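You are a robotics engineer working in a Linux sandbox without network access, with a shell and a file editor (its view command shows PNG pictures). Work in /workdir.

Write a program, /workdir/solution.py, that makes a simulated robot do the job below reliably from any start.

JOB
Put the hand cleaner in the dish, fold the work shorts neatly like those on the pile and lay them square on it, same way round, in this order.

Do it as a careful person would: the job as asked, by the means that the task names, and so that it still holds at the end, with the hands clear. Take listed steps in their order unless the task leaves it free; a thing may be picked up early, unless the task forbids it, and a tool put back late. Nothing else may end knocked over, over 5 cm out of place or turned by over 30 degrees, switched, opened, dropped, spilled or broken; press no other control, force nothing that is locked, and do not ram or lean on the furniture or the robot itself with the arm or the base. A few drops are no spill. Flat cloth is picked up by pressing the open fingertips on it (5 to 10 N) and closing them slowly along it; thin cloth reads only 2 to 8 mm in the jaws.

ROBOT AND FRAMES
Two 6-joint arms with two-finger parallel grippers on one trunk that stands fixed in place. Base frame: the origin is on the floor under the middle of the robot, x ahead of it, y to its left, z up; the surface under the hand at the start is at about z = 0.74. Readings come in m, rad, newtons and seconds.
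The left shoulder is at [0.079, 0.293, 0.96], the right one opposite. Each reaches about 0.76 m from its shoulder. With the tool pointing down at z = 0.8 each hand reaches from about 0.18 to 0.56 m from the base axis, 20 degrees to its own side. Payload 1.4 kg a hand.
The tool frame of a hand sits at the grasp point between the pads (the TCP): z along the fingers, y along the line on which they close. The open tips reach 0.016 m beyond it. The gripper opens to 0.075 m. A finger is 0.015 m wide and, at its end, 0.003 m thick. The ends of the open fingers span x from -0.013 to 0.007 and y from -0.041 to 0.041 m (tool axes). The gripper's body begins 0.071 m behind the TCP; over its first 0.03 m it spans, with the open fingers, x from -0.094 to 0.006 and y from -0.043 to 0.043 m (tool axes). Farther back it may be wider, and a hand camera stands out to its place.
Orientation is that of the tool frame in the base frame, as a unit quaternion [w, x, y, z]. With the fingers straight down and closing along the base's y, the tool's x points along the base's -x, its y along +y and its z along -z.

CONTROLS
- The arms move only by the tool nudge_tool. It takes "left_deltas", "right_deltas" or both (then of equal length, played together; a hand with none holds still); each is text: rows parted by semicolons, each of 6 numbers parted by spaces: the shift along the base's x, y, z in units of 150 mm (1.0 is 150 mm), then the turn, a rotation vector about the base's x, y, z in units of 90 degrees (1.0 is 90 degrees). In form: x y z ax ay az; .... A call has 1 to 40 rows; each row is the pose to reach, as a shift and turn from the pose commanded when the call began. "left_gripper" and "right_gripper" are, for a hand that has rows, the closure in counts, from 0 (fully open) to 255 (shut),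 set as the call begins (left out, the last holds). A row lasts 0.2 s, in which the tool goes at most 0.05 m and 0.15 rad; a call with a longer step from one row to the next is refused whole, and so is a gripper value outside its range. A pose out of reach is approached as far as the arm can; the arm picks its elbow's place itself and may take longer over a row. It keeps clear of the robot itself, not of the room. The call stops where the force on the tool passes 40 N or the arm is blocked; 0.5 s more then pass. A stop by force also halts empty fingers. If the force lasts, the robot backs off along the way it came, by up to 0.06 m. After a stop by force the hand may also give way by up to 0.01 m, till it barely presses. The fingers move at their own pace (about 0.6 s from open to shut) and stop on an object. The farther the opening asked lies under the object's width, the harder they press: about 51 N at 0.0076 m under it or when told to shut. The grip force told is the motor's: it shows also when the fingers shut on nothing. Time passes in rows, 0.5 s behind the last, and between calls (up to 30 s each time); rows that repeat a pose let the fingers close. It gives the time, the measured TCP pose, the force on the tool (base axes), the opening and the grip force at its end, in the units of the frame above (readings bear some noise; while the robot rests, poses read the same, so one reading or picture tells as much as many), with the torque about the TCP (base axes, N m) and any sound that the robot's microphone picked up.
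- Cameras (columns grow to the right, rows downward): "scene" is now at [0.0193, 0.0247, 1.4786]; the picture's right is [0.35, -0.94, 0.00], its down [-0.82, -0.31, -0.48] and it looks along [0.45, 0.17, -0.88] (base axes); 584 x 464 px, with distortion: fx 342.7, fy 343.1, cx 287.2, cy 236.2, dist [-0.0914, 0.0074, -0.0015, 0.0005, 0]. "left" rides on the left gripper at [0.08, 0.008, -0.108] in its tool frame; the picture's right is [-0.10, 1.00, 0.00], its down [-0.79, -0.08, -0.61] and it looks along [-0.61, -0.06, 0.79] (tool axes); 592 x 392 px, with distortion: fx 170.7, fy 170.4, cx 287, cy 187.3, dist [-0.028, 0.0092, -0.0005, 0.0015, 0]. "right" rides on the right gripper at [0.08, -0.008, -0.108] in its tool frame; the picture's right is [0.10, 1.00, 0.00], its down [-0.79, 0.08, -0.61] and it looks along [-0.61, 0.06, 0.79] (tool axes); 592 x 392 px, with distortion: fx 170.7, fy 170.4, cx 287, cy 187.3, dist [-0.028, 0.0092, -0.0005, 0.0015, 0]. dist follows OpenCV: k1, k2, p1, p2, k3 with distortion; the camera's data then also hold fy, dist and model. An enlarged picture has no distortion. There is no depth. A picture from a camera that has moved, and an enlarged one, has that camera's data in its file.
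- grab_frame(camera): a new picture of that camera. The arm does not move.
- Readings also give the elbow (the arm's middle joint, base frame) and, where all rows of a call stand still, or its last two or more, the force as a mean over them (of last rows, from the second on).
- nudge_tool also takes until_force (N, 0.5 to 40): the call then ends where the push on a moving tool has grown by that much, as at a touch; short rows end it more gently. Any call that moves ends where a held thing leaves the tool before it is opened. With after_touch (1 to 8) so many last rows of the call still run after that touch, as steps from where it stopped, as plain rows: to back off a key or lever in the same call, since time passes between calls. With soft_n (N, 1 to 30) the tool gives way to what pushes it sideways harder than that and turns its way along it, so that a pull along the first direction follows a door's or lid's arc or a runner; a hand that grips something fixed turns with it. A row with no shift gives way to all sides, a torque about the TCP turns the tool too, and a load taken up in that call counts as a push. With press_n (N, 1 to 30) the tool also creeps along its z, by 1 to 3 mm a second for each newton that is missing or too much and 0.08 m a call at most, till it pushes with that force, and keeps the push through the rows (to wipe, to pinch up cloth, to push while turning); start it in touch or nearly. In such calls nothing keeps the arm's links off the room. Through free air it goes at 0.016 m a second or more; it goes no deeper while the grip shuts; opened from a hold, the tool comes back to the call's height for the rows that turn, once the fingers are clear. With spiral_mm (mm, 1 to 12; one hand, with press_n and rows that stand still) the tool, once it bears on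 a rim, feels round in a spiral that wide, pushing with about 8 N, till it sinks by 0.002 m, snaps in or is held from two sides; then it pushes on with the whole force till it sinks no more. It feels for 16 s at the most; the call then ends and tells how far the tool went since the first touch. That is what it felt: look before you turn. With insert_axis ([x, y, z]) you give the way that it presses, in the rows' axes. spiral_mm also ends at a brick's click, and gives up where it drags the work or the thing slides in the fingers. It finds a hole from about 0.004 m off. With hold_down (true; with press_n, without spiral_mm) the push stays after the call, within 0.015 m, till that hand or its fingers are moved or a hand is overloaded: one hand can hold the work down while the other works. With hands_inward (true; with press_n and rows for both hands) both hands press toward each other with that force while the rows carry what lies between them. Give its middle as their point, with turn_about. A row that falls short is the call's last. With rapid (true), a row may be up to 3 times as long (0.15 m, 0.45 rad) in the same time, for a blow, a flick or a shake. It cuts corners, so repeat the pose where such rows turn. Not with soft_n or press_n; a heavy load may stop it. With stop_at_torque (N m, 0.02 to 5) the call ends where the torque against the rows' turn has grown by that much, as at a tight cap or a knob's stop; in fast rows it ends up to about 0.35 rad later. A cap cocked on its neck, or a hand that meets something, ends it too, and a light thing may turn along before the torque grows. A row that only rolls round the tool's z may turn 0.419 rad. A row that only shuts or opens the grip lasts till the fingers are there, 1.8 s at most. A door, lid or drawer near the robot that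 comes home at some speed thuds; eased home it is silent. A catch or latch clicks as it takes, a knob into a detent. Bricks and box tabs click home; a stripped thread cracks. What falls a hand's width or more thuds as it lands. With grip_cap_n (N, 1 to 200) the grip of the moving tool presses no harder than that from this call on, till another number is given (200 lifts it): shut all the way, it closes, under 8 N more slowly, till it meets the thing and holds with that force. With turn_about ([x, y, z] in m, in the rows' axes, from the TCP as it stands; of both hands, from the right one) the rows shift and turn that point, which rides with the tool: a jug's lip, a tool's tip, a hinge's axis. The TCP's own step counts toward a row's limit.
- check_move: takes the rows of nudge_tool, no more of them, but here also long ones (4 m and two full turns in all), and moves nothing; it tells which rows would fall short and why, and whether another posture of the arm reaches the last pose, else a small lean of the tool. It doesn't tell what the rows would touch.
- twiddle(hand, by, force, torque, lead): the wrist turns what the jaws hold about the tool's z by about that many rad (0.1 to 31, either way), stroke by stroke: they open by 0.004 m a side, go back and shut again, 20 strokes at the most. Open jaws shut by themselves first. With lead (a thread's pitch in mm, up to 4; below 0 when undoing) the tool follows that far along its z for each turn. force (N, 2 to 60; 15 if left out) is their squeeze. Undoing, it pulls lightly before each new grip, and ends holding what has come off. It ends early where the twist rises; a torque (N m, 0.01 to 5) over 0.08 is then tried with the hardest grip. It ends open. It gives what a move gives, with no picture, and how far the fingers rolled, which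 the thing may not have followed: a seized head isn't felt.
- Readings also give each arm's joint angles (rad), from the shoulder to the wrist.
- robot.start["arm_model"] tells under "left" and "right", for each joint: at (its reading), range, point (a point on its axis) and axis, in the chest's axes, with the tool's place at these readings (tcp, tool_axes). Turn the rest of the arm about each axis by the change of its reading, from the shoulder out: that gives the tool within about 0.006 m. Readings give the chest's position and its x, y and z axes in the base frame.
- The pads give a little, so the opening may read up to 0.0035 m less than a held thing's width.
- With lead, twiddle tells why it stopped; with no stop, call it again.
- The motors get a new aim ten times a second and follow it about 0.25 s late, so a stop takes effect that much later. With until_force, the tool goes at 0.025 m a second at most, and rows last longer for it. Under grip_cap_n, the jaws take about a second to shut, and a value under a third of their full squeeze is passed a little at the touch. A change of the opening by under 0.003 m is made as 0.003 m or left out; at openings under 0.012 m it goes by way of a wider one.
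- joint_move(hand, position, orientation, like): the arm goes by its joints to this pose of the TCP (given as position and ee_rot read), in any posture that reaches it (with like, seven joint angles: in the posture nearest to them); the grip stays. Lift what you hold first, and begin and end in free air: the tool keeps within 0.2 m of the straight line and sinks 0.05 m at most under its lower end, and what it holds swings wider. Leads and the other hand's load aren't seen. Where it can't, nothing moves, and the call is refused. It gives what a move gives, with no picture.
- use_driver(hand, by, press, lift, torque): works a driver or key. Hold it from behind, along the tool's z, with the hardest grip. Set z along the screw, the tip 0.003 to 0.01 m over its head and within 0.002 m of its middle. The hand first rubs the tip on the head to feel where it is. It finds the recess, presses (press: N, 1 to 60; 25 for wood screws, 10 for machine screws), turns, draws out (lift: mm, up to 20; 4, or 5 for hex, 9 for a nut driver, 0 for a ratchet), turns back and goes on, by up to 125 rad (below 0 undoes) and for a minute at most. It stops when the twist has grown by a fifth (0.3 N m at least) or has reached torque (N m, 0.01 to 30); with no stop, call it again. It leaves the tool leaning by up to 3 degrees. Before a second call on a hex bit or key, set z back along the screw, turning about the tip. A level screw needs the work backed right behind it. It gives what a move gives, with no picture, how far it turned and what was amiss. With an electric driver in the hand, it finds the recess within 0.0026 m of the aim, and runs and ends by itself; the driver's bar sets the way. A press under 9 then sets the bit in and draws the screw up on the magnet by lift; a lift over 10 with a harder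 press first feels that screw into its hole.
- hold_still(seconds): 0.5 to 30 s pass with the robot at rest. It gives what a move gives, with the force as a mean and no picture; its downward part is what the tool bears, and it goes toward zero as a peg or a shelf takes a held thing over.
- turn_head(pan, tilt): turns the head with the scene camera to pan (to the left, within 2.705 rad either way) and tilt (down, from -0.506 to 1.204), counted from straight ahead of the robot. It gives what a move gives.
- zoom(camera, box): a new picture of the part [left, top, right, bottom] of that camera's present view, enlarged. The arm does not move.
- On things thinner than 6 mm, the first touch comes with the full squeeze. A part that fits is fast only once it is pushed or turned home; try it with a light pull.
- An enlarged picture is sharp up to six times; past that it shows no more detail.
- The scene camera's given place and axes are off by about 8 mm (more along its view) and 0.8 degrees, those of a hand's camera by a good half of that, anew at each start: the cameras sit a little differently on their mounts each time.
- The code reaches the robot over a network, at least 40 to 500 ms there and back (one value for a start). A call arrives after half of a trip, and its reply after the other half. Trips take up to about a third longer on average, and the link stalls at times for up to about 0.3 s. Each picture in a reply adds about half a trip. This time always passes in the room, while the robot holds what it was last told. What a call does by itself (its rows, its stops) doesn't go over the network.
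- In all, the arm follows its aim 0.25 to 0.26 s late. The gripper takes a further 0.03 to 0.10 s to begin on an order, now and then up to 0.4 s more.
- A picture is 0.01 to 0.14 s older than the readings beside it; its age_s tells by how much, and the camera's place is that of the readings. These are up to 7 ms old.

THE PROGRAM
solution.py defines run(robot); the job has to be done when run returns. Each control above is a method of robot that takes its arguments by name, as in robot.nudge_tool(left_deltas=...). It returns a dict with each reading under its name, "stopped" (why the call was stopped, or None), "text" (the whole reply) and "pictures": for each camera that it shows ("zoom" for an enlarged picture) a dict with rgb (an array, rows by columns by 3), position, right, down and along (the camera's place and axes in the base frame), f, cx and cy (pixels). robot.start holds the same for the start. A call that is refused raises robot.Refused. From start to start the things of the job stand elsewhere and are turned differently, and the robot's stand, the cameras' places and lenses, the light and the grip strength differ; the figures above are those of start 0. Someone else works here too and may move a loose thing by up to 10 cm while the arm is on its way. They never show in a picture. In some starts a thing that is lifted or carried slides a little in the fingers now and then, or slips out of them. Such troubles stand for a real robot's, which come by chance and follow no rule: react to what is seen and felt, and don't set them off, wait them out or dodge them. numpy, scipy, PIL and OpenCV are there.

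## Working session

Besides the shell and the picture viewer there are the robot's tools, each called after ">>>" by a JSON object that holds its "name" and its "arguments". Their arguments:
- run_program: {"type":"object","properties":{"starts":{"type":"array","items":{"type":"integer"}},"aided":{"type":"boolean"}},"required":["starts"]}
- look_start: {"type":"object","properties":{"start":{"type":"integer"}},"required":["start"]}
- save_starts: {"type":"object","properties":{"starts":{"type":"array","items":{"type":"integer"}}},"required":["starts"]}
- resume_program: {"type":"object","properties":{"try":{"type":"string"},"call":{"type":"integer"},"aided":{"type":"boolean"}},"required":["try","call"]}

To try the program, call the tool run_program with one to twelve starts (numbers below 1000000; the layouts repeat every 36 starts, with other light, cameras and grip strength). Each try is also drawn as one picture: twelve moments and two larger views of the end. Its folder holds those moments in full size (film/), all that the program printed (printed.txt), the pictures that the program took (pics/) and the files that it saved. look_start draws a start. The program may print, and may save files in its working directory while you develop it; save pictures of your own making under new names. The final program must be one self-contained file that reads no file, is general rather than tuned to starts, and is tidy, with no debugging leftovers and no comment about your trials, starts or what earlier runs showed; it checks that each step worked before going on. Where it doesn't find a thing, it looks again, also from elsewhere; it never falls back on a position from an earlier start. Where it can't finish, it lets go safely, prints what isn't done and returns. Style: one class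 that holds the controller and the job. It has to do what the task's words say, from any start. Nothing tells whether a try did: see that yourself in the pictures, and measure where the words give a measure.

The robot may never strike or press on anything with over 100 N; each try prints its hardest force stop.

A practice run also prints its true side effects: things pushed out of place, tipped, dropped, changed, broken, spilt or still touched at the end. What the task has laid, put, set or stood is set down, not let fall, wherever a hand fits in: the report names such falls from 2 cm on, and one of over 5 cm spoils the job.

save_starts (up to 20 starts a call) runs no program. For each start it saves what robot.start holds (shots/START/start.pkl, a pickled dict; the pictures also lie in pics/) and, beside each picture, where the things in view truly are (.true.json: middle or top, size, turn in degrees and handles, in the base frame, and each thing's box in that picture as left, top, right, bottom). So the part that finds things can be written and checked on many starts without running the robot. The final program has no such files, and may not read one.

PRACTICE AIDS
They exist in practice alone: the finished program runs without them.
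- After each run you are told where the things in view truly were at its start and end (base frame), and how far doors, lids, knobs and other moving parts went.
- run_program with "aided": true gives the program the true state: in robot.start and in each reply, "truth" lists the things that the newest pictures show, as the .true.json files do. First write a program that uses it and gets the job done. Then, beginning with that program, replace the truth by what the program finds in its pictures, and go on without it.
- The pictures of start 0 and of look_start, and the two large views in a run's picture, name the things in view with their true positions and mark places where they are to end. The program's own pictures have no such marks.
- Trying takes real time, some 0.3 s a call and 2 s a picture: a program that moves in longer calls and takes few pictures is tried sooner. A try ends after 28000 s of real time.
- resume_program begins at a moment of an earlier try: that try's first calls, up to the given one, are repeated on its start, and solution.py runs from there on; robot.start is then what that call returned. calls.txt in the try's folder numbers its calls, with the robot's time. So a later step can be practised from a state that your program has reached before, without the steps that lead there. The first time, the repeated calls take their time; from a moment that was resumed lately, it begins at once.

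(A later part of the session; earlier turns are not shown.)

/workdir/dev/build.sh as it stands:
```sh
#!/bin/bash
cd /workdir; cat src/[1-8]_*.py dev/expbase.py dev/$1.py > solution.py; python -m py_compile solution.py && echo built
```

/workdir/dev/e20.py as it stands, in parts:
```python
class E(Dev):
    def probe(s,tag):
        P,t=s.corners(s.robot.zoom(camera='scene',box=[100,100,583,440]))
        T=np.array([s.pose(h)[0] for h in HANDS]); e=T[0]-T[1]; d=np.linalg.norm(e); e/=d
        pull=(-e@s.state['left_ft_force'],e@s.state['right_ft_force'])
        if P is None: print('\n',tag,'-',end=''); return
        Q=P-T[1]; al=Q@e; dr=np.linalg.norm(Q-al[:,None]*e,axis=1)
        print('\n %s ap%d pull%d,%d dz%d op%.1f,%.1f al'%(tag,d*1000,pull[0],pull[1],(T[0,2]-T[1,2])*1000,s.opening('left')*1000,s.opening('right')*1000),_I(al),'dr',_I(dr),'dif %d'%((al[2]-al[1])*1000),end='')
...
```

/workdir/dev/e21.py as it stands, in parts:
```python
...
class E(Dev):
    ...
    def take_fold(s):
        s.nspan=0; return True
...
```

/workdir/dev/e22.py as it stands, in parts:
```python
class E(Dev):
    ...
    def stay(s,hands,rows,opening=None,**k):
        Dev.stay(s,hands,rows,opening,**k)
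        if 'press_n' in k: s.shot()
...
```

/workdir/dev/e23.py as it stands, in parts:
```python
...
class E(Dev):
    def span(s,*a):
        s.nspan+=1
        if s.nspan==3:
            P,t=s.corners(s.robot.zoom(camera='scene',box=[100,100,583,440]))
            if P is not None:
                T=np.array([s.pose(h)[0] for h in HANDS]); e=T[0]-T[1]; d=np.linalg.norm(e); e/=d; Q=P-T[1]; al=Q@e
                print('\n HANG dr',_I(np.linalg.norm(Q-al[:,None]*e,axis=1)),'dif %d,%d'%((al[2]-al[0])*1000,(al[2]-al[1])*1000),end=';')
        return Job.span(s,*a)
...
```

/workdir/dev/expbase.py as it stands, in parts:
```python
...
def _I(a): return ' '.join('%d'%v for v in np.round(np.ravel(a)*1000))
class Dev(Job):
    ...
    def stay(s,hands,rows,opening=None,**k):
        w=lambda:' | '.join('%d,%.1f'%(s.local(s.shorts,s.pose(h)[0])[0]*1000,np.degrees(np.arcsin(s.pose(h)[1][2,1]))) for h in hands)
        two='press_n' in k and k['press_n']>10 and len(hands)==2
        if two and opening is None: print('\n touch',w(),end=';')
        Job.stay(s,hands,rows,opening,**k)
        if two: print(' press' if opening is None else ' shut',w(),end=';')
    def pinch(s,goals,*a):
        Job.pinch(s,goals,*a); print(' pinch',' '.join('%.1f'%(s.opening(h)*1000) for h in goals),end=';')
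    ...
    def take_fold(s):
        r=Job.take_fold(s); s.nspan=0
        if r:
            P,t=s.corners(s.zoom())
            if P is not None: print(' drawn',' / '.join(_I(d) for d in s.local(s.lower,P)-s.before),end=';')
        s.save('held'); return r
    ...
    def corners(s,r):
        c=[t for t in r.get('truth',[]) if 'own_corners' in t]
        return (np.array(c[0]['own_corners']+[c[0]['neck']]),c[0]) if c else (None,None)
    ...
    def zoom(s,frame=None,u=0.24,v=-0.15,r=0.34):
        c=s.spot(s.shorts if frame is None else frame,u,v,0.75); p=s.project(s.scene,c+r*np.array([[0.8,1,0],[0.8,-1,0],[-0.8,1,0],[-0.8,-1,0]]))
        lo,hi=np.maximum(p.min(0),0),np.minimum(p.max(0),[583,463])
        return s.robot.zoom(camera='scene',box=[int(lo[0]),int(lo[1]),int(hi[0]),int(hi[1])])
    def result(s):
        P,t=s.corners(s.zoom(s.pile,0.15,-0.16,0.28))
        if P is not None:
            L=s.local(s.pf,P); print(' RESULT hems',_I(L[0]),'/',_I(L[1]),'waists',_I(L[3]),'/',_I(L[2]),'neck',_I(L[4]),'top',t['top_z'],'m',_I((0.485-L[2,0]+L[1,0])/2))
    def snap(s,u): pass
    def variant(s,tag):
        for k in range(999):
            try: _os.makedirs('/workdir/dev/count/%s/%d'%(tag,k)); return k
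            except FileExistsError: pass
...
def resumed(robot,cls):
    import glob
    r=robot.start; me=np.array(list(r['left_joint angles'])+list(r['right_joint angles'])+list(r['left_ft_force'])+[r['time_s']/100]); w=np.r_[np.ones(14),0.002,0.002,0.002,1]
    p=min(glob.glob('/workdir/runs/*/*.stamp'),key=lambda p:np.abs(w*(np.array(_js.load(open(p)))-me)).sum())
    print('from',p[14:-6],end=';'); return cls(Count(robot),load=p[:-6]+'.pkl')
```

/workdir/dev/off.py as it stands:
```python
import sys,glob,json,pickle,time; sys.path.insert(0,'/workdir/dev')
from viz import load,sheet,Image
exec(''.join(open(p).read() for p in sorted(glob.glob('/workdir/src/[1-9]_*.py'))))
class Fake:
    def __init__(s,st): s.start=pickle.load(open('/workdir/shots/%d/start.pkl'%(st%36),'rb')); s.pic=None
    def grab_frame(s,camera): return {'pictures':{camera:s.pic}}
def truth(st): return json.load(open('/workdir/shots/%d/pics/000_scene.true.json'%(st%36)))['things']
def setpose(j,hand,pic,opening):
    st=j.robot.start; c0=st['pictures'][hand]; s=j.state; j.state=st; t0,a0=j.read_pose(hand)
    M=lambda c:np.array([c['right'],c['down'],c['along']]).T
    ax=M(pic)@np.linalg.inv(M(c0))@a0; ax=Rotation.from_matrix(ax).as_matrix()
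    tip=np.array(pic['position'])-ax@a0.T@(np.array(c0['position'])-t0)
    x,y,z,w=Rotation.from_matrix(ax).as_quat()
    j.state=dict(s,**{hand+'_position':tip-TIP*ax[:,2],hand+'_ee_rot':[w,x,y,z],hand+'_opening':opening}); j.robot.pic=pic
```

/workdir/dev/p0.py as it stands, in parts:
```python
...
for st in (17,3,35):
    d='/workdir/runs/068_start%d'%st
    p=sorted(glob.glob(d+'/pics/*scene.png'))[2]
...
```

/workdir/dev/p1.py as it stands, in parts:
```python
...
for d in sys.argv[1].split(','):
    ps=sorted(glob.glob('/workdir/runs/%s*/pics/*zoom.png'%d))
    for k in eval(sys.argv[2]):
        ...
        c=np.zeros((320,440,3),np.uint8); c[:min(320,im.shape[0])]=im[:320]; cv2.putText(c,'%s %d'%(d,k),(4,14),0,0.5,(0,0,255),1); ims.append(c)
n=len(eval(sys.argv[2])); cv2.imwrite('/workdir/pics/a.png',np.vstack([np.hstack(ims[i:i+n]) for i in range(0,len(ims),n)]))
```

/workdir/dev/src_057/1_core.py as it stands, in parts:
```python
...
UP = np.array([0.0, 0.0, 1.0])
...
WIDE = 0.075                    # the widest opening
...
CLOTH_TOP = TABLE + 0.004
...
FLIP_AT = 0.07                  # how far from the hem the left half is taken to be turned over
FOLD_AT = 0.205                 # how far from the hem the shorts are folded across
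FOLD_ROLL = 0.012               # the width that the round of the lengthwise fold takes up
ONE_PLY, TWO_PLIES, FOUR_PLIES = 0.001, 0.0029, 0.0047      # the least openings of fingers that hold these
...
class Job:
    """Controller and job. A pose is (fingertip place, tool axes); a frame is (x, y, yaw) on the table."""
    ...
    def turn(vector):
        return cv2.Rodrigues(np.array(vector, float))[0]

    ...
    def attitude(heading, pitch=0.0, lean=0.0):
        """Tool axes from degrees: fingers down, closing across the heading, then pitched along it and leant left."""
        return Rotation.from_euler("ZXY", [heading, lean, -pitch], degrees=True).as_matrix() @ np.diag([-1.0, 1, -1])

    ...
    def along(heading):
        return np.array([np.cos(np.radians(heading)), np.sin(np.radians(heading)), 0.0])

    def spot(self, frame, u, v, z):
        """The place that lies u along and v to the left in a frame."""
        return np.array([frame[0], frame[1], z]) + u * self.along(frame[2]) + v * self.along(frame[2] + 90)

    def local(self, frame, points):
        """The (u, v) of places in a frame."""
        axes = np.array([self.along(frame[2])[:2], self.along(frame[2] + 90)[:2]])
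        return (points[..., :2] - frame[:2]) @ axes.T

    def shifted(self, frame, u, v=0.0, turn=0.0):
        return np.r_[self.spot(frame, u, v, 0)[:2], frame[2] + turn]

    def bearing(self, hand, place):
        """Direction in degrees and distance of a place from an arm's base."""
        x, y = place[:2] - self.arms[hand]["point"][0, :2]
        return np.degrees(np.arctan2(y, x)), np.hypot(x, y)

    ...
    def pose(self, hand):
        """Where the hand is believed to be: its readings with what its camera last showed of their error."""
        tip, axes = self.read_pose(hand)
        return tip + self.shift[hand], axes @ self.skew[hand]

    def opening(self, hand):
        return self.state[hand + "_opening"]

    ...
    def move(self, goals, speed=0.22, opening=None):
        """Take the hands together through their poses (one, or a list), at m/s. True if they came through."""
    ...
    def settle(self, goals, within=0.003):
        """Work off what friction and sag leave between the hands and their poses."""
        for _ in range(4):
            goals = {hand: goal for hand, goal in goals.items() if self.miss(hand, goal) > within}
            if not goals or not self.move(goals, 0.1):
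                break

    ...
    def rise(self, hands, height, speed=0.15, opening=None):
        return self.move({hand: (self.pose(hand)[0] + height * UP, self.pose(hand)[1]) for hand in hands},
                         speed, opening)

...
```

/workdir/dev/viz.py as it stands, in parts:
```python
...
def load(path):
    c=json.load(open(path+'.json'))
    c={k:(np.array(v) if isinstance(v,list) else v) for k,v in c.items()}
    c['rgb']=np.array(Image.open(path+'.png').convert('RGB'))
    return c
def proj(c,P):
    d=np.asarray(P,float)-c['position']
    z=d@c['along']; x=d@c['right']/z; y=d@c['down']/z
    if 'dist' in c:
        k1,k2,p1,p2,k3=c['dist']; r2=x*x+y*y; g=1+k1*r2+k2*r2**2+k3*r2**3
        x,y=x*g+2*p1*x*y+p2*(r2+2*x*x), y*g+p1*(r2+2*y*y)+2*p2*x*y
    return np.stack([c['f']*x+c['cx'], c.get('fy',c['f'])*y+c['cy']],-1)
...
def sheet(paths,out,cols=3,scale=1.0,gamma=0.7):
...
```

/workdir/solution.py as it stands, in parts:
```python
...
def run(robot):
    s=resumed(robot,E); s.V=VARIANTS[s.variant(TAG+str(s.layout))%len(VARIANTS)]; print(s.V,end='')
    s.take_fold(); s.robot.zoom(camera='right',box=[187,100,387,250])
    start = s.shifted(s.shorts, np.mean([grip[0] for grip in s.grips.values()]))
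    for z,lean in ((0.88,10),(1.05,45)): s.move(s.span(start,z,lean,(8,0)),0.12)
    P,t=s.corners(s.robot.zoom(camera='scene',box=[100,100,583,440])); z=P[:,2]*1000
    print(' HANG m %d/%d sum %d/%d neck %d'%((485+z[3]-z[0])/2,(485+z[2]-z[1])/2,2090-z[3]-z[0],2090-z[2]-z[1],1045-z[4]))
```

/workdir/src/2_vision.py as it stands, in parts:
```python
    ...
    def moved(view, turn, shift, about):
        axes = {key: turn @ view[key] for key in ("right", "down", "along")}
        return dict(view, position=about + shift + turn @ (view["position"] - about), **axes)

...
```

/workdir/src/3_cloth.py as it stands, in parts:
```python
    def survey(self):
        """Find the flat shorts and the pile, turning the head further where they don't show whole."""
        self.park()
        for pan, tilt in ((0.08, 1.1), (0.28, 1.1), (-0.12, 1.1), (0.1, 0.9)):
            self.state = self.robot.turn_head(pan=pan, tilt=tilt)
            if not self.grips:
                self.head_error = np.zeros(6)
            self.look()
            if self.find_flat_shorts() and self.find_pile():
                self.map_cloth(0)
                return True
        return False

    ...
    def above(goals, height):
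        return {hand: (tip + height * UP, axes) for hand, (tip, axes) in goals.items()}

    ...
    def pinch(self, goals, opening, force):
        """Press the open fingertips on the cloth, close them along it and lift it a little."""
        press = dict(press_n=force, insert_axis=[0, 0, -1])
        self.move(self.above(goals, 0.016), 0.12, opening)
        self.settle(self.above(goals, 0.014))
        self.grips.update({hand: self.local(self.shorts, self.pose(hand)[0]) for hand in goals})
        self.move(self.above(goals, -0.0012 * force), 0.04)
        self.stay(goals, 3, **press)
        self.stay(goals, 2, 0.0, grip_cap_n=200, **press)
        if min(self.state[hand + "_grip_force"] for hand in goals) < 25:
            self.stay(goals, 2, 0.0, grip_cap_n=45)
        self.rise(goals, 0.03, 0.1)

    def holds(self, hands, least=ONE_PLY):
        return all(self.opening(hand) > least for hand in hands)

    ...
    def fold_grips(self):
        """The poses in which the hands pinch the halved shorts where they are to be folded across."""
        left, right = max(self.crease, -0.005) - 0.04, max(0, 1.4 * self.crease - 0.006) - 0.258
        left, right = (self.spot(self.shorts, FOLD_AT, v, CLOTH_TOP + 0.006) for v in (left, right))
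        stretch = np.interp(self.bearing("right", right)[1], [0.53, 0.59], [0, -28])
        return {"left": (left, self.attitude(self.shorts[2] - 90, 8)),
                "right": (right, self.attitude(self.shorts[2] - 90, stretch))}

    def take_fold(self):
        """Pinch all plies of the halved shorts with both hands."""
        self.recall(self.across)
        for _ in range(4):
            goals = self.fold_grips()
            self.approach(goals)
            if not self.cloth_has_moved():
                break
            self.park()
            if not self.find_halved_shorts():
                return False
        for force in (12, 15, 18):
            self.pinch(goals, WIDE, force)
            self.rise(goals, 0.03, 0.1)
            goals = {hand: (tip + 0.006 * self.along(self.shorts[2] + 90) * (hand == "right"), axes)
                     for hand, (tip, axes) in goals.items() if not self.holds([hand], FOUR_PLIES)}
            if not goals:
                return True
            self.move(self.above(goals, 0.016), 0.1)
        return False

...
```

>>> {"name": "resume_program", "arguments": {"try": "068_start17", "call": 56, "aided": true}}

```text
start 17: the program ran to its end; ended at 107 s after 14 calls; force stops 0; side effects: work shorts is still touched; picture: runs/082_start17/film.png
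truly, at the start (base frame, m): hand cleaner middle [0.374, -0.354, 0.798], turned -91.0 degrees; dish top [0.623, -0.23, 0.744], turned -93.0 degrees; blue work shorts middle [0.468, 0.14, 0.743], its own corners (two of the hem, then the upper outer ends) [[0.214, 0.444, 0.746], [0.247, -0.189, 0.746], [0.72, -0.046, 0.747], [0.699, 0.347, 0.751]], the middle of its top edge [0.71, 0.152, 0.742], 100% lying open; folded blue shorts middle [0.378, -0.398, 0.764], turned -90.0 degrees; folded blue shorts middle [0.358, -0.4, 0.748], turned -92.0 degrees
truly, at the end (base frame, m): hand cleaner middle [0.621, -0.229, 0.77], turned -49.0 degrees; blue work shorts middle [0.429, -0.009, 0.95], its own corners (two of the hem, then the upper outer ends) [[0.406, -0.181, 0.878], [0.448, -0.168, 0.855], [0.415, -0.067, 0.805], [0.456, -0.067, 0.818]], the middle of its top edge [0.446, 0.117, 0.815], 8% lying open; dish middle [0.623, -0.23, 0.75], turned -93.0 degrees; folded blue shorts middle [0.378, -0.398, 0.764], turned -90.0 degrees; folded blue shorts middle [0.358, -0.4, 0.748], turned -92.0 degrees
from 068_start17/half;{'f': 22}
 touch 205,0.1 | 209,0.6; press 206,0.1 | 211,0.7; z 745 740 F 18 16 shut 223,3.5 | 225,2.7; pinch 7.8 6.3; drawn 41 -5 / 42 0 / -22 8 / -24 5 / -27 4; HANG m 213/216 sum 394/432 neck 229
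```

>>> {"name": "resume_program", "arguments": {"try": "068_start17", "call": 56, "aided": true}}

```text
start 17: the program ran to its end; ended at 117 s after 20 calls; force stops 0; side effects: work shorts is still touched; picture: runs/083_start17/film.png
truly, at the start (base frame, m): hand cleaner middle [0.374, -0.354, 0.798], turned -91.0 degrees; dish top [0.623, -0.23, 0.744], turned -93.0 degrees; blue work shorts middle [0.468, 0.14, 0.743], its own corners (two of the hem, then the upper outer ends) [[0.214, 0.444, 0.746], [0.247, -0.189, 0.746], [0.72, -0.046, 0.747], [0.699, 0.347, 0.751]], the middle of its top edge [0.71, 0.152, 0.742], 100% lying open; folded blue shorts middle [0.378, -0.398, 0.764], turned -90.0 degrees; folded blue shorts middle [0.358, -0.4, 0.748], turned -92.0 degrees
truly, at the end (base frame, m): hand cleaner middle [0.621, -0.229, 0.77], turned -49.0 degrees; dish top [0.623, -0.23, 0.744], turned -93.0 degrees; blue work shorts middle [0.433, -0.005, 0.952], its own corners (two of the hem, then the upper outer ends) [[0.4, -0.158, 0.874], [0.456, -0.164, 0.854], [0.44, -0.066, 0.81], [0.466, -0.063, 0.82]], the middle of its top edge [0.457, 0.118, 0.815], 9% lying open; dish middle [0.623, -0.23, 0.75], turned -93.0 degrees; folded blue shorts middle [0.378, -0.398, 0.764], turned -90.0 degrees; folded blue shorts middle [0.358, -0.4, 0.748], turned -92.0 degrees
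from 068_start17/half;{'slow': 1}
 touch 207,0.2 | 209,0.6; press 207,0.2 | 210,0.8; z 746 742 F 10 8 !12 stopped in row 1 (left hand): the held thing left the tool; the commanded pose is now the measured one; shut 221,3.0 | 220,2.4; pinch 8.3 8.1; drawn 40 -1 / 39 2 / -28 3 / -28 2 / -30 2; HANG m 216/220 sum 396/424 neck 228
```

>>> {"name": "resume_program", "arguments": {"try": "068_start17", "call": 56, "aided": true}}

```text
start 17: the program ran to its end; ended at 110 s after 15 calls; force stops 0; side effects: work shorts is still touched; picture: runs/084_start17/film.png
truly, at the start (base frame, m): hand cleaner middle [0.374, -0.354, 0.798], turned -91.0 degrees; dish top [0.623, -0.23, 0.744], turned -93.0 degrees; blue work shorts middle [0.468, 0.14, 0.743], its own corners (two of the hem, then the upper outer ends) [[0.214, 0.444, 0.746], [0.247, -0.189, 0.746], [0.72, -0.046, 0.747], [0.699, 0.347, 0.751]], the middle of its top edge [0.71, 0.152, 0.742], 100% lying open; folded blue shorts middle [0.378, -0.398, 0.764], turned -90.0 degrees; folded blue shorts middle [0.358, -0.4, 0.748], turned -92.0 degrees
truly, at the end (base frame, m): hand cleaner middle [0.621, -0.229, 0.77], turned -49.0 degrees; dish top [0.623, -0.23, 0.744], turned -93.0 degrees; blue work shorts middle [0.429, -0.002, 0.943], its own corners (two of the hem, then the upper outer ends) [[0.378, -0.126, 0.86], [0.414, -0.165, 0.824], [0.435, -0.063, 0.806], [0.458, -0.06, 0.82]], the middle of its top edge [0.466, 0.116, 0.816], 8% lying open; dish middle [0.623, -0.23, 0.75], turned -93.0 degrees; folded blue shorts middle [0.378, -0.398, 0.764], turned -90.0 degrees; folded blue shorts middle [0.358, -0.4, 0.748], turned -92.0 degrees
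from 068_start17/half;{'lean': -3}
 touch 208,-2.5 | 208,-2.6; press 210,-2.1 | 212,-2.1; z 748 743 F 9 6 shut 224,0.5 | 227,0.6; pinch 6.9 8.4; drawn 17 24 / 6 5 / -29 0 / -29 -1 / -29 -3; HANG m 222/233 sum 410/460 neck 229
```

>>> {"name": "resume_program", "arguments": {"try": "068_start17", "call": 56, "aided": true}}

```text
start 17: the program ran to its end; ended at 107 s after 15 calls; force stops 0; side effects: work shorts is still touched; picture: runs/085_start17/film.png
truly, at the start (base frame, m): hand cleaner middle [0.374, -0.354, 0.798], turned -91.0 degrees; dish top [0.623, -0.23, 0.744], turned -93.0 degrees; blue work shorts middle [0.468, 0.14, 0.743], its own corners (two of the hem, then the upper outer ends) [[0.214, 0.444, 0.746], [0.247, -0.189, 0.746], [0.72, -0.046, 0.747], [0.699, 0.347, 0.751]], the middle of its top edge [0.71, 0.152, 0.742], 100% lying open; folded blue shorts middle [0.378, -0.398, 0.764], turned -90.0 degrees; folded blue shorts middle [0.358, -0.4, 0.748], turned -92.0 degrees
truly, at the end (base frame, m): hand cleaner middle [0.621, -0.229, 0.77], turned -49.0 degrees; blue work shorts middle [0.437, -0.005, 0.941], its own corners (two of the hem, then the upper outer ends) [[0.41, -0.175, 0.875], [0.465, -0.171, 0.854], [0.434, -0.052, 0.782], [0.477, -0.06, 0.807]], the middle of its top edge [0.474, 0.122, 0.804], 10% lying open; dish middle [0.623, -0.23, 0.75], turned -93.0 degrees; folded blue shorts middle [0.378, -0.398, 0.764], turned -90.0 degrees; folded blue shorts middle [0.358, -0.4, 0.748], turned -92.0 degrees
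from 068_start17/half;{'lean': 3}
 touch 207,3.7 | 204,2.8; press 208,3.7 | 204,2.7; z 748 742 F 11 10 shut 217,5.8 | 213,4.3; pinch 7.6 6.7; drawn 28 -1 / 28 -1 / -22 -3 / -26 -7 / -19 -7; HANG m 210/206 sum 407/453 neck 238
```

```bash
cd /workdir/dev; cat > p2.py <<'E'
import sys,glob
import cv2,numpy as np
ims=[]
for d in sys.argv[1].split(','):
    for k in eval(sys.argv[2]):
        ps=sorted(glob.glob('/workdir/runs/%s*/pics/*zoom.png'%d)); im=cv2.imread(ps[k]); h,w=im.shape[:2]
        im=im[:,w//4:3*w//4]; im=cv2.resize(im,(240,int(240*im.shape[0]/im.shape[1])),interpolation=cv2.INTER_AREA); im=(255*(im/255.)**0.6).astype(np.uint8)
        cv2.putText(im,'%s'%d,(4,14),0,0.5,(0,0,255),1); ims.append(im[:340])
cv2.imwrite('/workdir/pics/a.png',np.hstack(ims))
E
python p2.py 082,083,084,085 "[-2]"
```

```text
(no output)
```

View /workdir/pics/a.png

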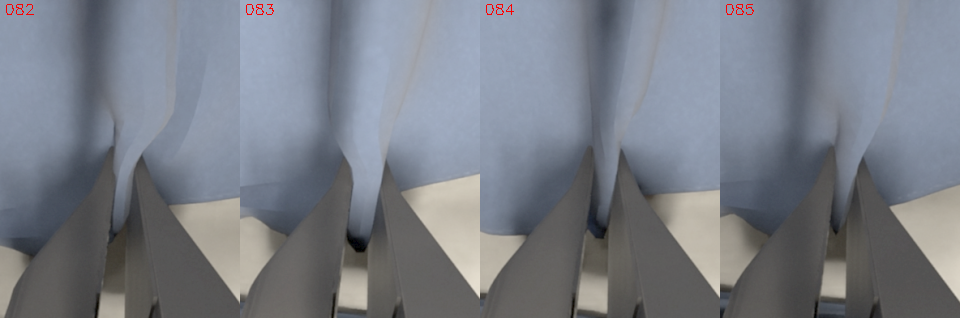

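```bash
cd /workdir/dev; cat > e24.py <<'E'

VARIANTS=[dict(back=0.012),dict(back=0.012,slow=1),dict(back=0.012,cap=6),dict(back=0.022,f=18,lean=-1.5)]
TAG='e24b'
class E(Dev):
    def pinch(self, goals, opening, force):
        V=self.V; force=V.get('f',force)
        goals={h:(t,self.turn(-np.radians(V.get('lean',0))*self.along(self.shorts[2]+90))@a) for h,(t,a) in goals.items()}
        press = dict(press_n=force, insert_axis=[0, 0, -1])
        self.move(self.above(goals, 0.016), 0.12, opening)
        self.settle(self.above(goals, 0.014))
        self.grips.update({hand: self.local(self.shorts, self.pose(hand)[0]) for hand in goals})
        self.move({h:[(t-0.003*UP,a),(t-0.0012*force*UP-V.get('back',0)*self.along(self.bearing(h,t)[0]),a)] for h,(t,a) in goals.items()}, 0.04)
        self.stay(goals, 3, **press)
        print(' F',' | '.join('%d %d My%.2f'%(*np.array(self.state[h+'_ft_force'])[[0,2]],self.state[h+'_moment'][1]) for h in goals),end='')
        if V.get('slow'):
            for o in (0.06,0.045,0.03,0.015): Job.stay(self,goals, 1, o, **press)
        if V.get('cap'):
            t=self.state['time_s']; Job.stay(self,goals, 8, 0.0, grip_cap_n=V['cap'], **press); print(' t%.1f op'%(self.state['time_s']-t),_I([self.opening(h) for h in goals]),end='')
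        self.stay(goals, 2, 0.0, grip_cap_n=200, **press)
        if min(self.state[hand + "_grip_force"] for hand in goals) < 25:
            self.stay(goals, 2, 0.0, grip_cap_n=45)
        self.rise(goals, 0.03, 0.1)
        print(' pinch',' '.join('%.1f'%(self.opening(h)*1000) for h in goals),end=';')
    def save(s,name): pass
def run(robot):
    s=resumed(robot,E); s.V=VARIANTS[s.variant(TAG+str(s.layout))%len(VARIANTS)]; print(s.V,end='')
    s.take_fold(); s.robot.zoom(camera='right',box=[187,100,387,250])
    start = s.shifted(s.shorts, np.mean([grip[0] for grip in s.grips.values()]))
    for z,lean in ((0.88,10),(1.05,45)): s.move(s.span(start,z,lean,(8,0)),0.12)
    P,t=s.corners(s.robot.zoom(camera='scene',box=[100,100,583,440])); z=P[:,2]*1000
    print(' HANG m %d/%d sum %d/%d neck %d'%((485+z[3]-z[0])/2,(485+z[2]-z[1])/2,2090-z[3]-z[0],2090-z[2]-z[1],1045-z[4]))
E
./build.sh e24
```

```text
built
```

>>> {"name": "resume_program", "arguments": {"try": "068_start17", "call": 56, "aided": true}}

```text
start 17: the program ran to its end; ended at 107 s after 15 calls; force stops 0; side effects: work shorts is still touched; picture: runs/086_start17/film.png
truly, at the start (base frame, m): hand cleaner middle [0.374, -0.354, 0.798], turned -91.0 degrees; dish top [0.623, -0.23, 0.744], turned -93.0 degrees; blue work shorts middle [0.468, 0.14, 0.743], its own corners (two of the hem, then the upper outer ends) [[0.214, 0.444, 0.746], [0.247, -0.189, 0.746], [0.72, -0.046, 0.747], [0.699, 0.347, 0.751]], the middle of its top edge [0.71, 0.152, 0.742], 100% lying open; folded blue shorts middle [0.378, -0.398, 0.764], turned -90.0 degrees; folded blue shorts middle [0.358, -0.4, 0.748], turned -92.0 degrees
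truly, at the end (base frame, m): hand cleaner middle [0.621, -0.229, 0.77], turned -49.0 degrees; blue work shorts middle [0.434, -0.009, 0.947], its own corners (two of the hem, then the upper outer ends) [[0.401, -0.171, 0.874], [0.444, -0.16, 0.843], [0.428, -0.072, 0.798], [0.462, -0.077, 0.818]], the middle of its top edge [0.461, 0.105, 0.805], 8% lying open; dish middle [0.623, -0.23, 0.75], turned -93.0 degrees; folded blue shorts middle [0.378, -0.398, 0.764], turned -90.0 degrees; folded blue shorts middle [0.358, -0.4, 0.748], turned -92.0 degrees
from 068_start17/half;{'back': 0.012}
 touch 206,1.7 | 205,1.8; press 206,1.7 | 205,1.7; F 2 10 My0.44 | 0 8 My0.19 shut 208,2.7 | 211,3.1; pinch 7.1 6.3; drawn 24 -2 / 17 6 / -41 -11 / -42 -14 / -29 -15; HANG m 216/219 sum 397/450 neck 238
```

>>> {"name": "resume_program", "arguments": {"try": "068_start17", "call": 56, "aided": true}}

```text
start 17: the program ran to its end; ended at 118 s after 21 calls; force stops 0; side effects: work shorts is still touched; picture: runs/087_start17/film.png
truly, at the start (base frame, m): hand cleaner middle [0.374, -0.354, 0.798], turned -91.0 degrees; dish top [0.623, -0.23, 0.744], turned -93.0 degrees; blue work shorts middle [0.468, 0.14, 0.743], its own corners (two of the hem, then the upper outer ends) [[0.214, 0.444, 0.746], [0.247, -0.189, 0.746], [0.72, -0.046, 0.747], [0.699, 0.347, 0.751]], the middle of its top edge [0.71, 0.152, 0.742], 100% lying open; folded blue shorts middle [0.378, -0.398, 0.764], turned -90.0 degrees; folded blue shorts middle [0.358, -0.4, 0.748], turned -92.0 degrees
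truly, at the end (base frame, m): hand cleaner middle [0.621, -0.229, 0.77], turned -49.0 degrees; blue work shorts middle [0.436, -0.008, 0.946], its own corners (two of the hem, then the upper outer ends) [[0.401, -0.174, 0.875], [0.452, -0.162, 0.849], [0.433, -0.069, 0.797], [0.464, -0.07, 0.813]], the middle of its top edge [0.462, 0.111, 0.805], 8% lying open; dish middle [0.623, -0.23, 0.75], turned -93.0 degrees; folded blue shorts middle [0.378, -0.398, 0.764], turned -90.0 degrees; folded blue shorts middle [0.358, -0.4, 0.748], turned -92.0 degrees
from 068_start17/half;{'back': 0.012, 'slow': 1}
 touch 205,1.7 | 205,1.5; press 205,1.8 | 204,1.4; F 2 10 My0.43 | 1 7 My0.15 !12 stopped in row 1 (right hand): the held thing left the tool; the commanded pose is now the measured one; shut 207,2.8 | 214,3.2; pinch 7.1 8.8; drawn 35 -5 / 32 1 / -27 -3 / -30 -6 / -24 -6; HANG m 212/216 sum 402/443 neck 238
```

>>> {"name": "resume_program", "arguments": {"try": "068_start17", "call": 56, "aided": true}}

```text
start 17: the program ran to its end; ended at 112 s after 15 calls; force stops 0; side effects: work shorts is still touched; picture: runs/088_start17/film.png
truly, at the start (base frame, m): hand cleaner middle [0.374, -0.354, 0.798], turned -91.0 degrees; dish top [0.623, -0.23, 0.744], turned -93.0 degrees; blue work shorts middle [0.468, 0.14, 0.743], its own corners (two of the hem, then the upper outer ends) [[0.214, 0.444, 0.746], [0.247, -0.189, 0.746], [0.72, -0.046, 0.747], [0.699, 0.347, 0.751]], the middle of its top edge [0.71, 0.152, 0.742], 100% lying open; folded blue shorts middle [0.378, -0.398, 0.764], turned -90.0 degrees; folded blue shorts middle [0.358, -0.4, 0.748], turned -92.0 degrees
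truly, at the end (base frame, m): hand cleaner middle [0.621, -0.229, 0.77], turned -49.0 degrees; blue work shorts middle [0.432, -0.009, 0.948], its own corners (two of the hem, then the upper outer ends) [[0.411, -0.176, 0.875], [0.463, -0.16, 0.853], [0.437, -0.072, 0.8], [0.462, -0.071, 0.814]], the middle of its top edge [0.464, 0.108, 0.805], 9% lying open; dish middle [0.623, -0.23, 0.75], turned -93.0 degrees; folded blue shorts middle [0.378, -0.398, 0.764], turned -90.0 degrees; folded blue shorts middle [0.358, -0.4, 0.748], turned -92.0 degrees
from 068_start17/half;{'back': 0.012, 'cap': 6}
 touch 204,1.8 | 205,1.5; press 204,1.7 | 205,1.4; F 2 10 My0.44 | 2 10 My0.22 t6.3 op 27 22 shut 207,2.6 | 210,2.5; pinch 7.3 7.6; drawn 29 -3 / 29 0 / -40 -6 / -41 -8 / -32 -10; HANG m 213/215 sum 401/436 neck 237
```

>>> {"name": "resume_program", "arguments": {"try": "068_start17", "call": 56, "aided": true}}

```text
start 17: the program ran to its end; ended at 107 s after 14 calls; force stops 0; side effects: work shorts is still touched; picture: runs/089_start17/film.png
truly, at the start (base frame, m): hand cleaner middle [0.374, -0.354, 0.798], turned -91.0 degrees; dish top [0.623, -0.23, 0.744], turned -93.0 degrees; blue work shorts middle [0.468, 0.14, 0.743], its own corners (two of the hem, then the upper outer ends) [[0.214, 0.444, 0.746], [0.247, -0.189, 0.746], [0.72, -0.046, 0.747], [0.699, 0.347, 0.751]], the middle of its top edge [0.71, 0.152, 0.742], 100% lying open; folded blue shorts middle [0.378, -0.398, 0.764], turned -90.0 degrees; folded blue shorts middle [0.358, -0.4, 0.748], turned -92.0 degrees
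truly, at the end (base frame, m): hand cleaner middle [0.621, -0.229, 0.77], turned -49.0 degrees; blue work shorts middle [0.433, -0.008, 0.948], its own corners (two of the hem, then the upper outer ends) [[0.406, -0.16, 0.879], [0.455, -0.169, 0.857], [0.436, -0.07, 0.799], [0.46, -0.063, 0.809]], the middle of its top edge [0.462, 0.112, 0.805], 9% lying open; dish middle [0.623, -0.23, 0.75], turned -93.0 degrees; folded blue shorts middle [0.378, -0.398, 0.764], turned -90.0 degrees; folded blue shorts middle [0.358, -0.4, 0.748], turned -92.0 degrees
from 068_start17/half;{'back': 0.022, 'f': 18, 'lean': -1.5}
 touch 206,1.8 | 203,1.5; press 206,1.8 | 203,1.5; F 1 14 My0.47 | -2 13 My0.31 shut 207,2.2 | 204,1.2; pinch 7.1 8.0; drawn 30 -4 / 26 0 / -34 -3 / -35 -4 / -30 -7; HANG m 210/213 sum 403/433 neck 238
```

```bash
cd /workdir/dev; cat > p3.py <<'E'
import sys,glob,os,pickle,re; sys.path.insert(0,'/workdir/dev')
from off import *
from viz import proj
ims=[]
for st in (17,3,21,35,24,20):
    d='/workdir/runs/068_start%d'%st; j=Job(Fake(st)); K=pickle.load(open(d+'/held.pkl','rb')); e=K['head_error']
    c=load(sorted(glob.glob(d+'/pics/*zoom.png'))[1][:-4]); c=j.moved(c,j.turn(e[:3]),e[3:],c['position']); res=0.0008
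    U,V=np.meshgrid(np.arange(0.33,-0.0,-res),np.arange(0.02,-0.33,-res),indexing='ij')
    uv=proj(c,j.spot(K['shorts'],U[...,None],V[...,None],0.76)).astype(np.float32)
    im=cv2.remap(c['rgb'],uv[...,0],uv[...,1],cv2.INTER_LINEAR); im=np.clip((im.astype(float)-40)*1.9,0,255).astype(np.uint8)
    for u in (0.15,0.25,0.02): cv2.line(im,(0,int((0.33-u)/res)),(500,int((0.33-u)/res)),(255,255,0),1)
    cv2.putText(im,str(st),(4,14),0,0.5,(255,0,0),1); ims.append(im)
sheet(ims,'/workdir/pics/a.png',3,1.0)
E
python p3.py
```

```text
(no output)
```

View /workdir/pics/a.png

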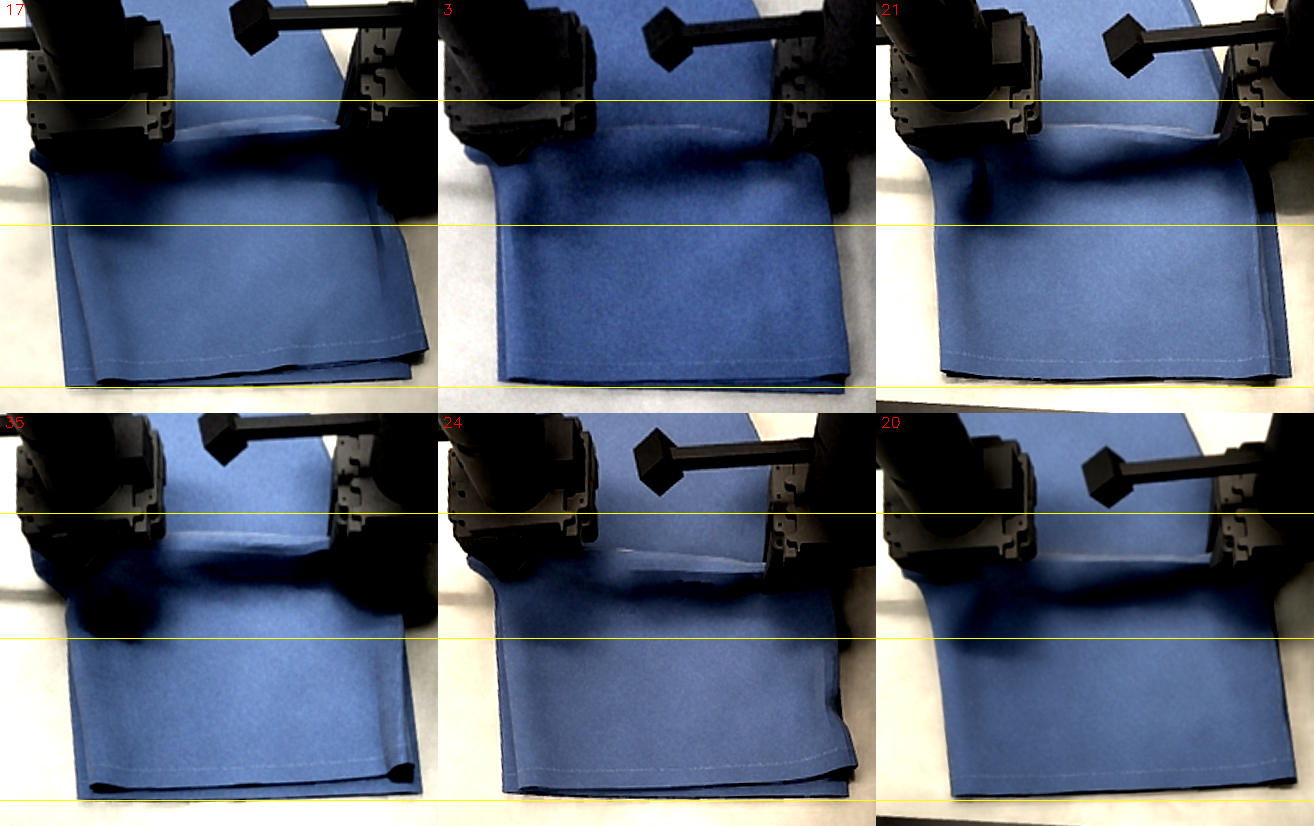

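```bash
cd /workdir; cp -r src dev/src_068; python - <<'E'
import re
p='src/3_cloth.py'; s=open(p).read()
old=s[s.index('    def pinch(self'):s.index('    def holds(self')]
new='''    def pinch(self, goals, opening, force):
        """Press the open fingertips on the cloth, close them along it and lift it a little.

        A pressed arm strains outwards, which would lift one finger; where both count, it is drawn back by as much.
        """
        press, both = dict(press_n=force, insert_axis=[0, 0, -1]), len(goals) > 1 or opening == WIDE
        self.move(self.above(goals, 0.016), 0.12, opening)
        self.settle(self.above(goals, 0.014))
        self.grips.update({hand: self.local(self.shorts, self.pose(hand)[0]) for hand in goals})
        self.move({hand: [(tip - 0.003 * UP, axes),
                          (tip - 0.0012 * force * (UP + both * self.along(self.bearing(hand, tip)[0])), axes)]
                   for hand, (tip, axes) in goals.items()}, 0.04)
        self.stay(goals, 3, **press)
        if both:
            self.stay(goals, 8, 0.0, grip_cap_n=7, **press)
        self.stay(goals, 2, 0.0, grip_cap_n=200, **press)
        if min(self.state[hand + "_grip_force"] for hand in goals) < 25:
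            self.stay(goals, 2, 0.0, grip_cap_n=45)
        self.rise(goals, 0.03, 0.1)

'''
s=s.replace(old,new)
s=s.replace('''        left, right = (self.spot(self.shorts, FOLD_AT, v, CLOTH_TOP + 0.006) for v in (left, right))
''','''        left, right = (self.spot(self.shorts, FOLD_AT + u, v, CLOTH_TOP + 0.006)
                       for u, v in ((FOLD_SKEW, left), (-FOLD_SKEW, right)))
''')
s=s.replace('''self.attitude(self.shorts[2] - 90, 8)),''','''self.attitude(self.shorts[2] - 90, 8, -1.5)),''').replace('''self.attitude(self.shorts[2] - 90, stretch))}''','''self.attitude(self.shorts[2] - 90, stretch, -1.5))}''')
s=s.replace('for force in (12, 15, 18):','for force in (15, 17, 19):')
open(p,'w').write(s)
p='src/1_core.py'; s=open(p).read()
s=s.replace('''FOLD_AT = 0.205                 # how far from the hem the shorts are folded across
''','''FOLD_AT = 0.216                 # how far from the hem the shorts are folded across
FOLD_SKEW = 0.005               # the left hand pinches so much nearer to the waist, the right one to the hem
''')
open(p,'w').write(s)
p='dev/expbase.py'; s=open(p).read()
s=s.replace('''        if two and opening is None: print('\\n touch',w(),end=';')
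        Job.stay(s,hands,rows,opening,**k)
        if two: print(' press' if opening is None else ' shut',w(),end=';')''','''        Job.stay(s,hands,rows,opening,**k)
        if two and k.get('grip_cap_n')==200: print(' shut',w(),end=';')''')
s=s.replace('''print(' drawn',' / '.join(_I(d) for d in s.local(s.lower,P)-s.before),end=';')''','''print(' drawn',_I((s.local(s.lower,P)-s.before)[[1,2,4],0]),end=';')''')
s=s.replace(''''m',_I((0.485-L[2,0]+L[1,0])/2))''',''''m',_I((0.485-L[2,0]+L[1,0])/2),'dif',_I(L[2,1]-L[1,1]))''')
open(p,'w').write(s)
E
dev/build.sh f1
```

```text
built
```

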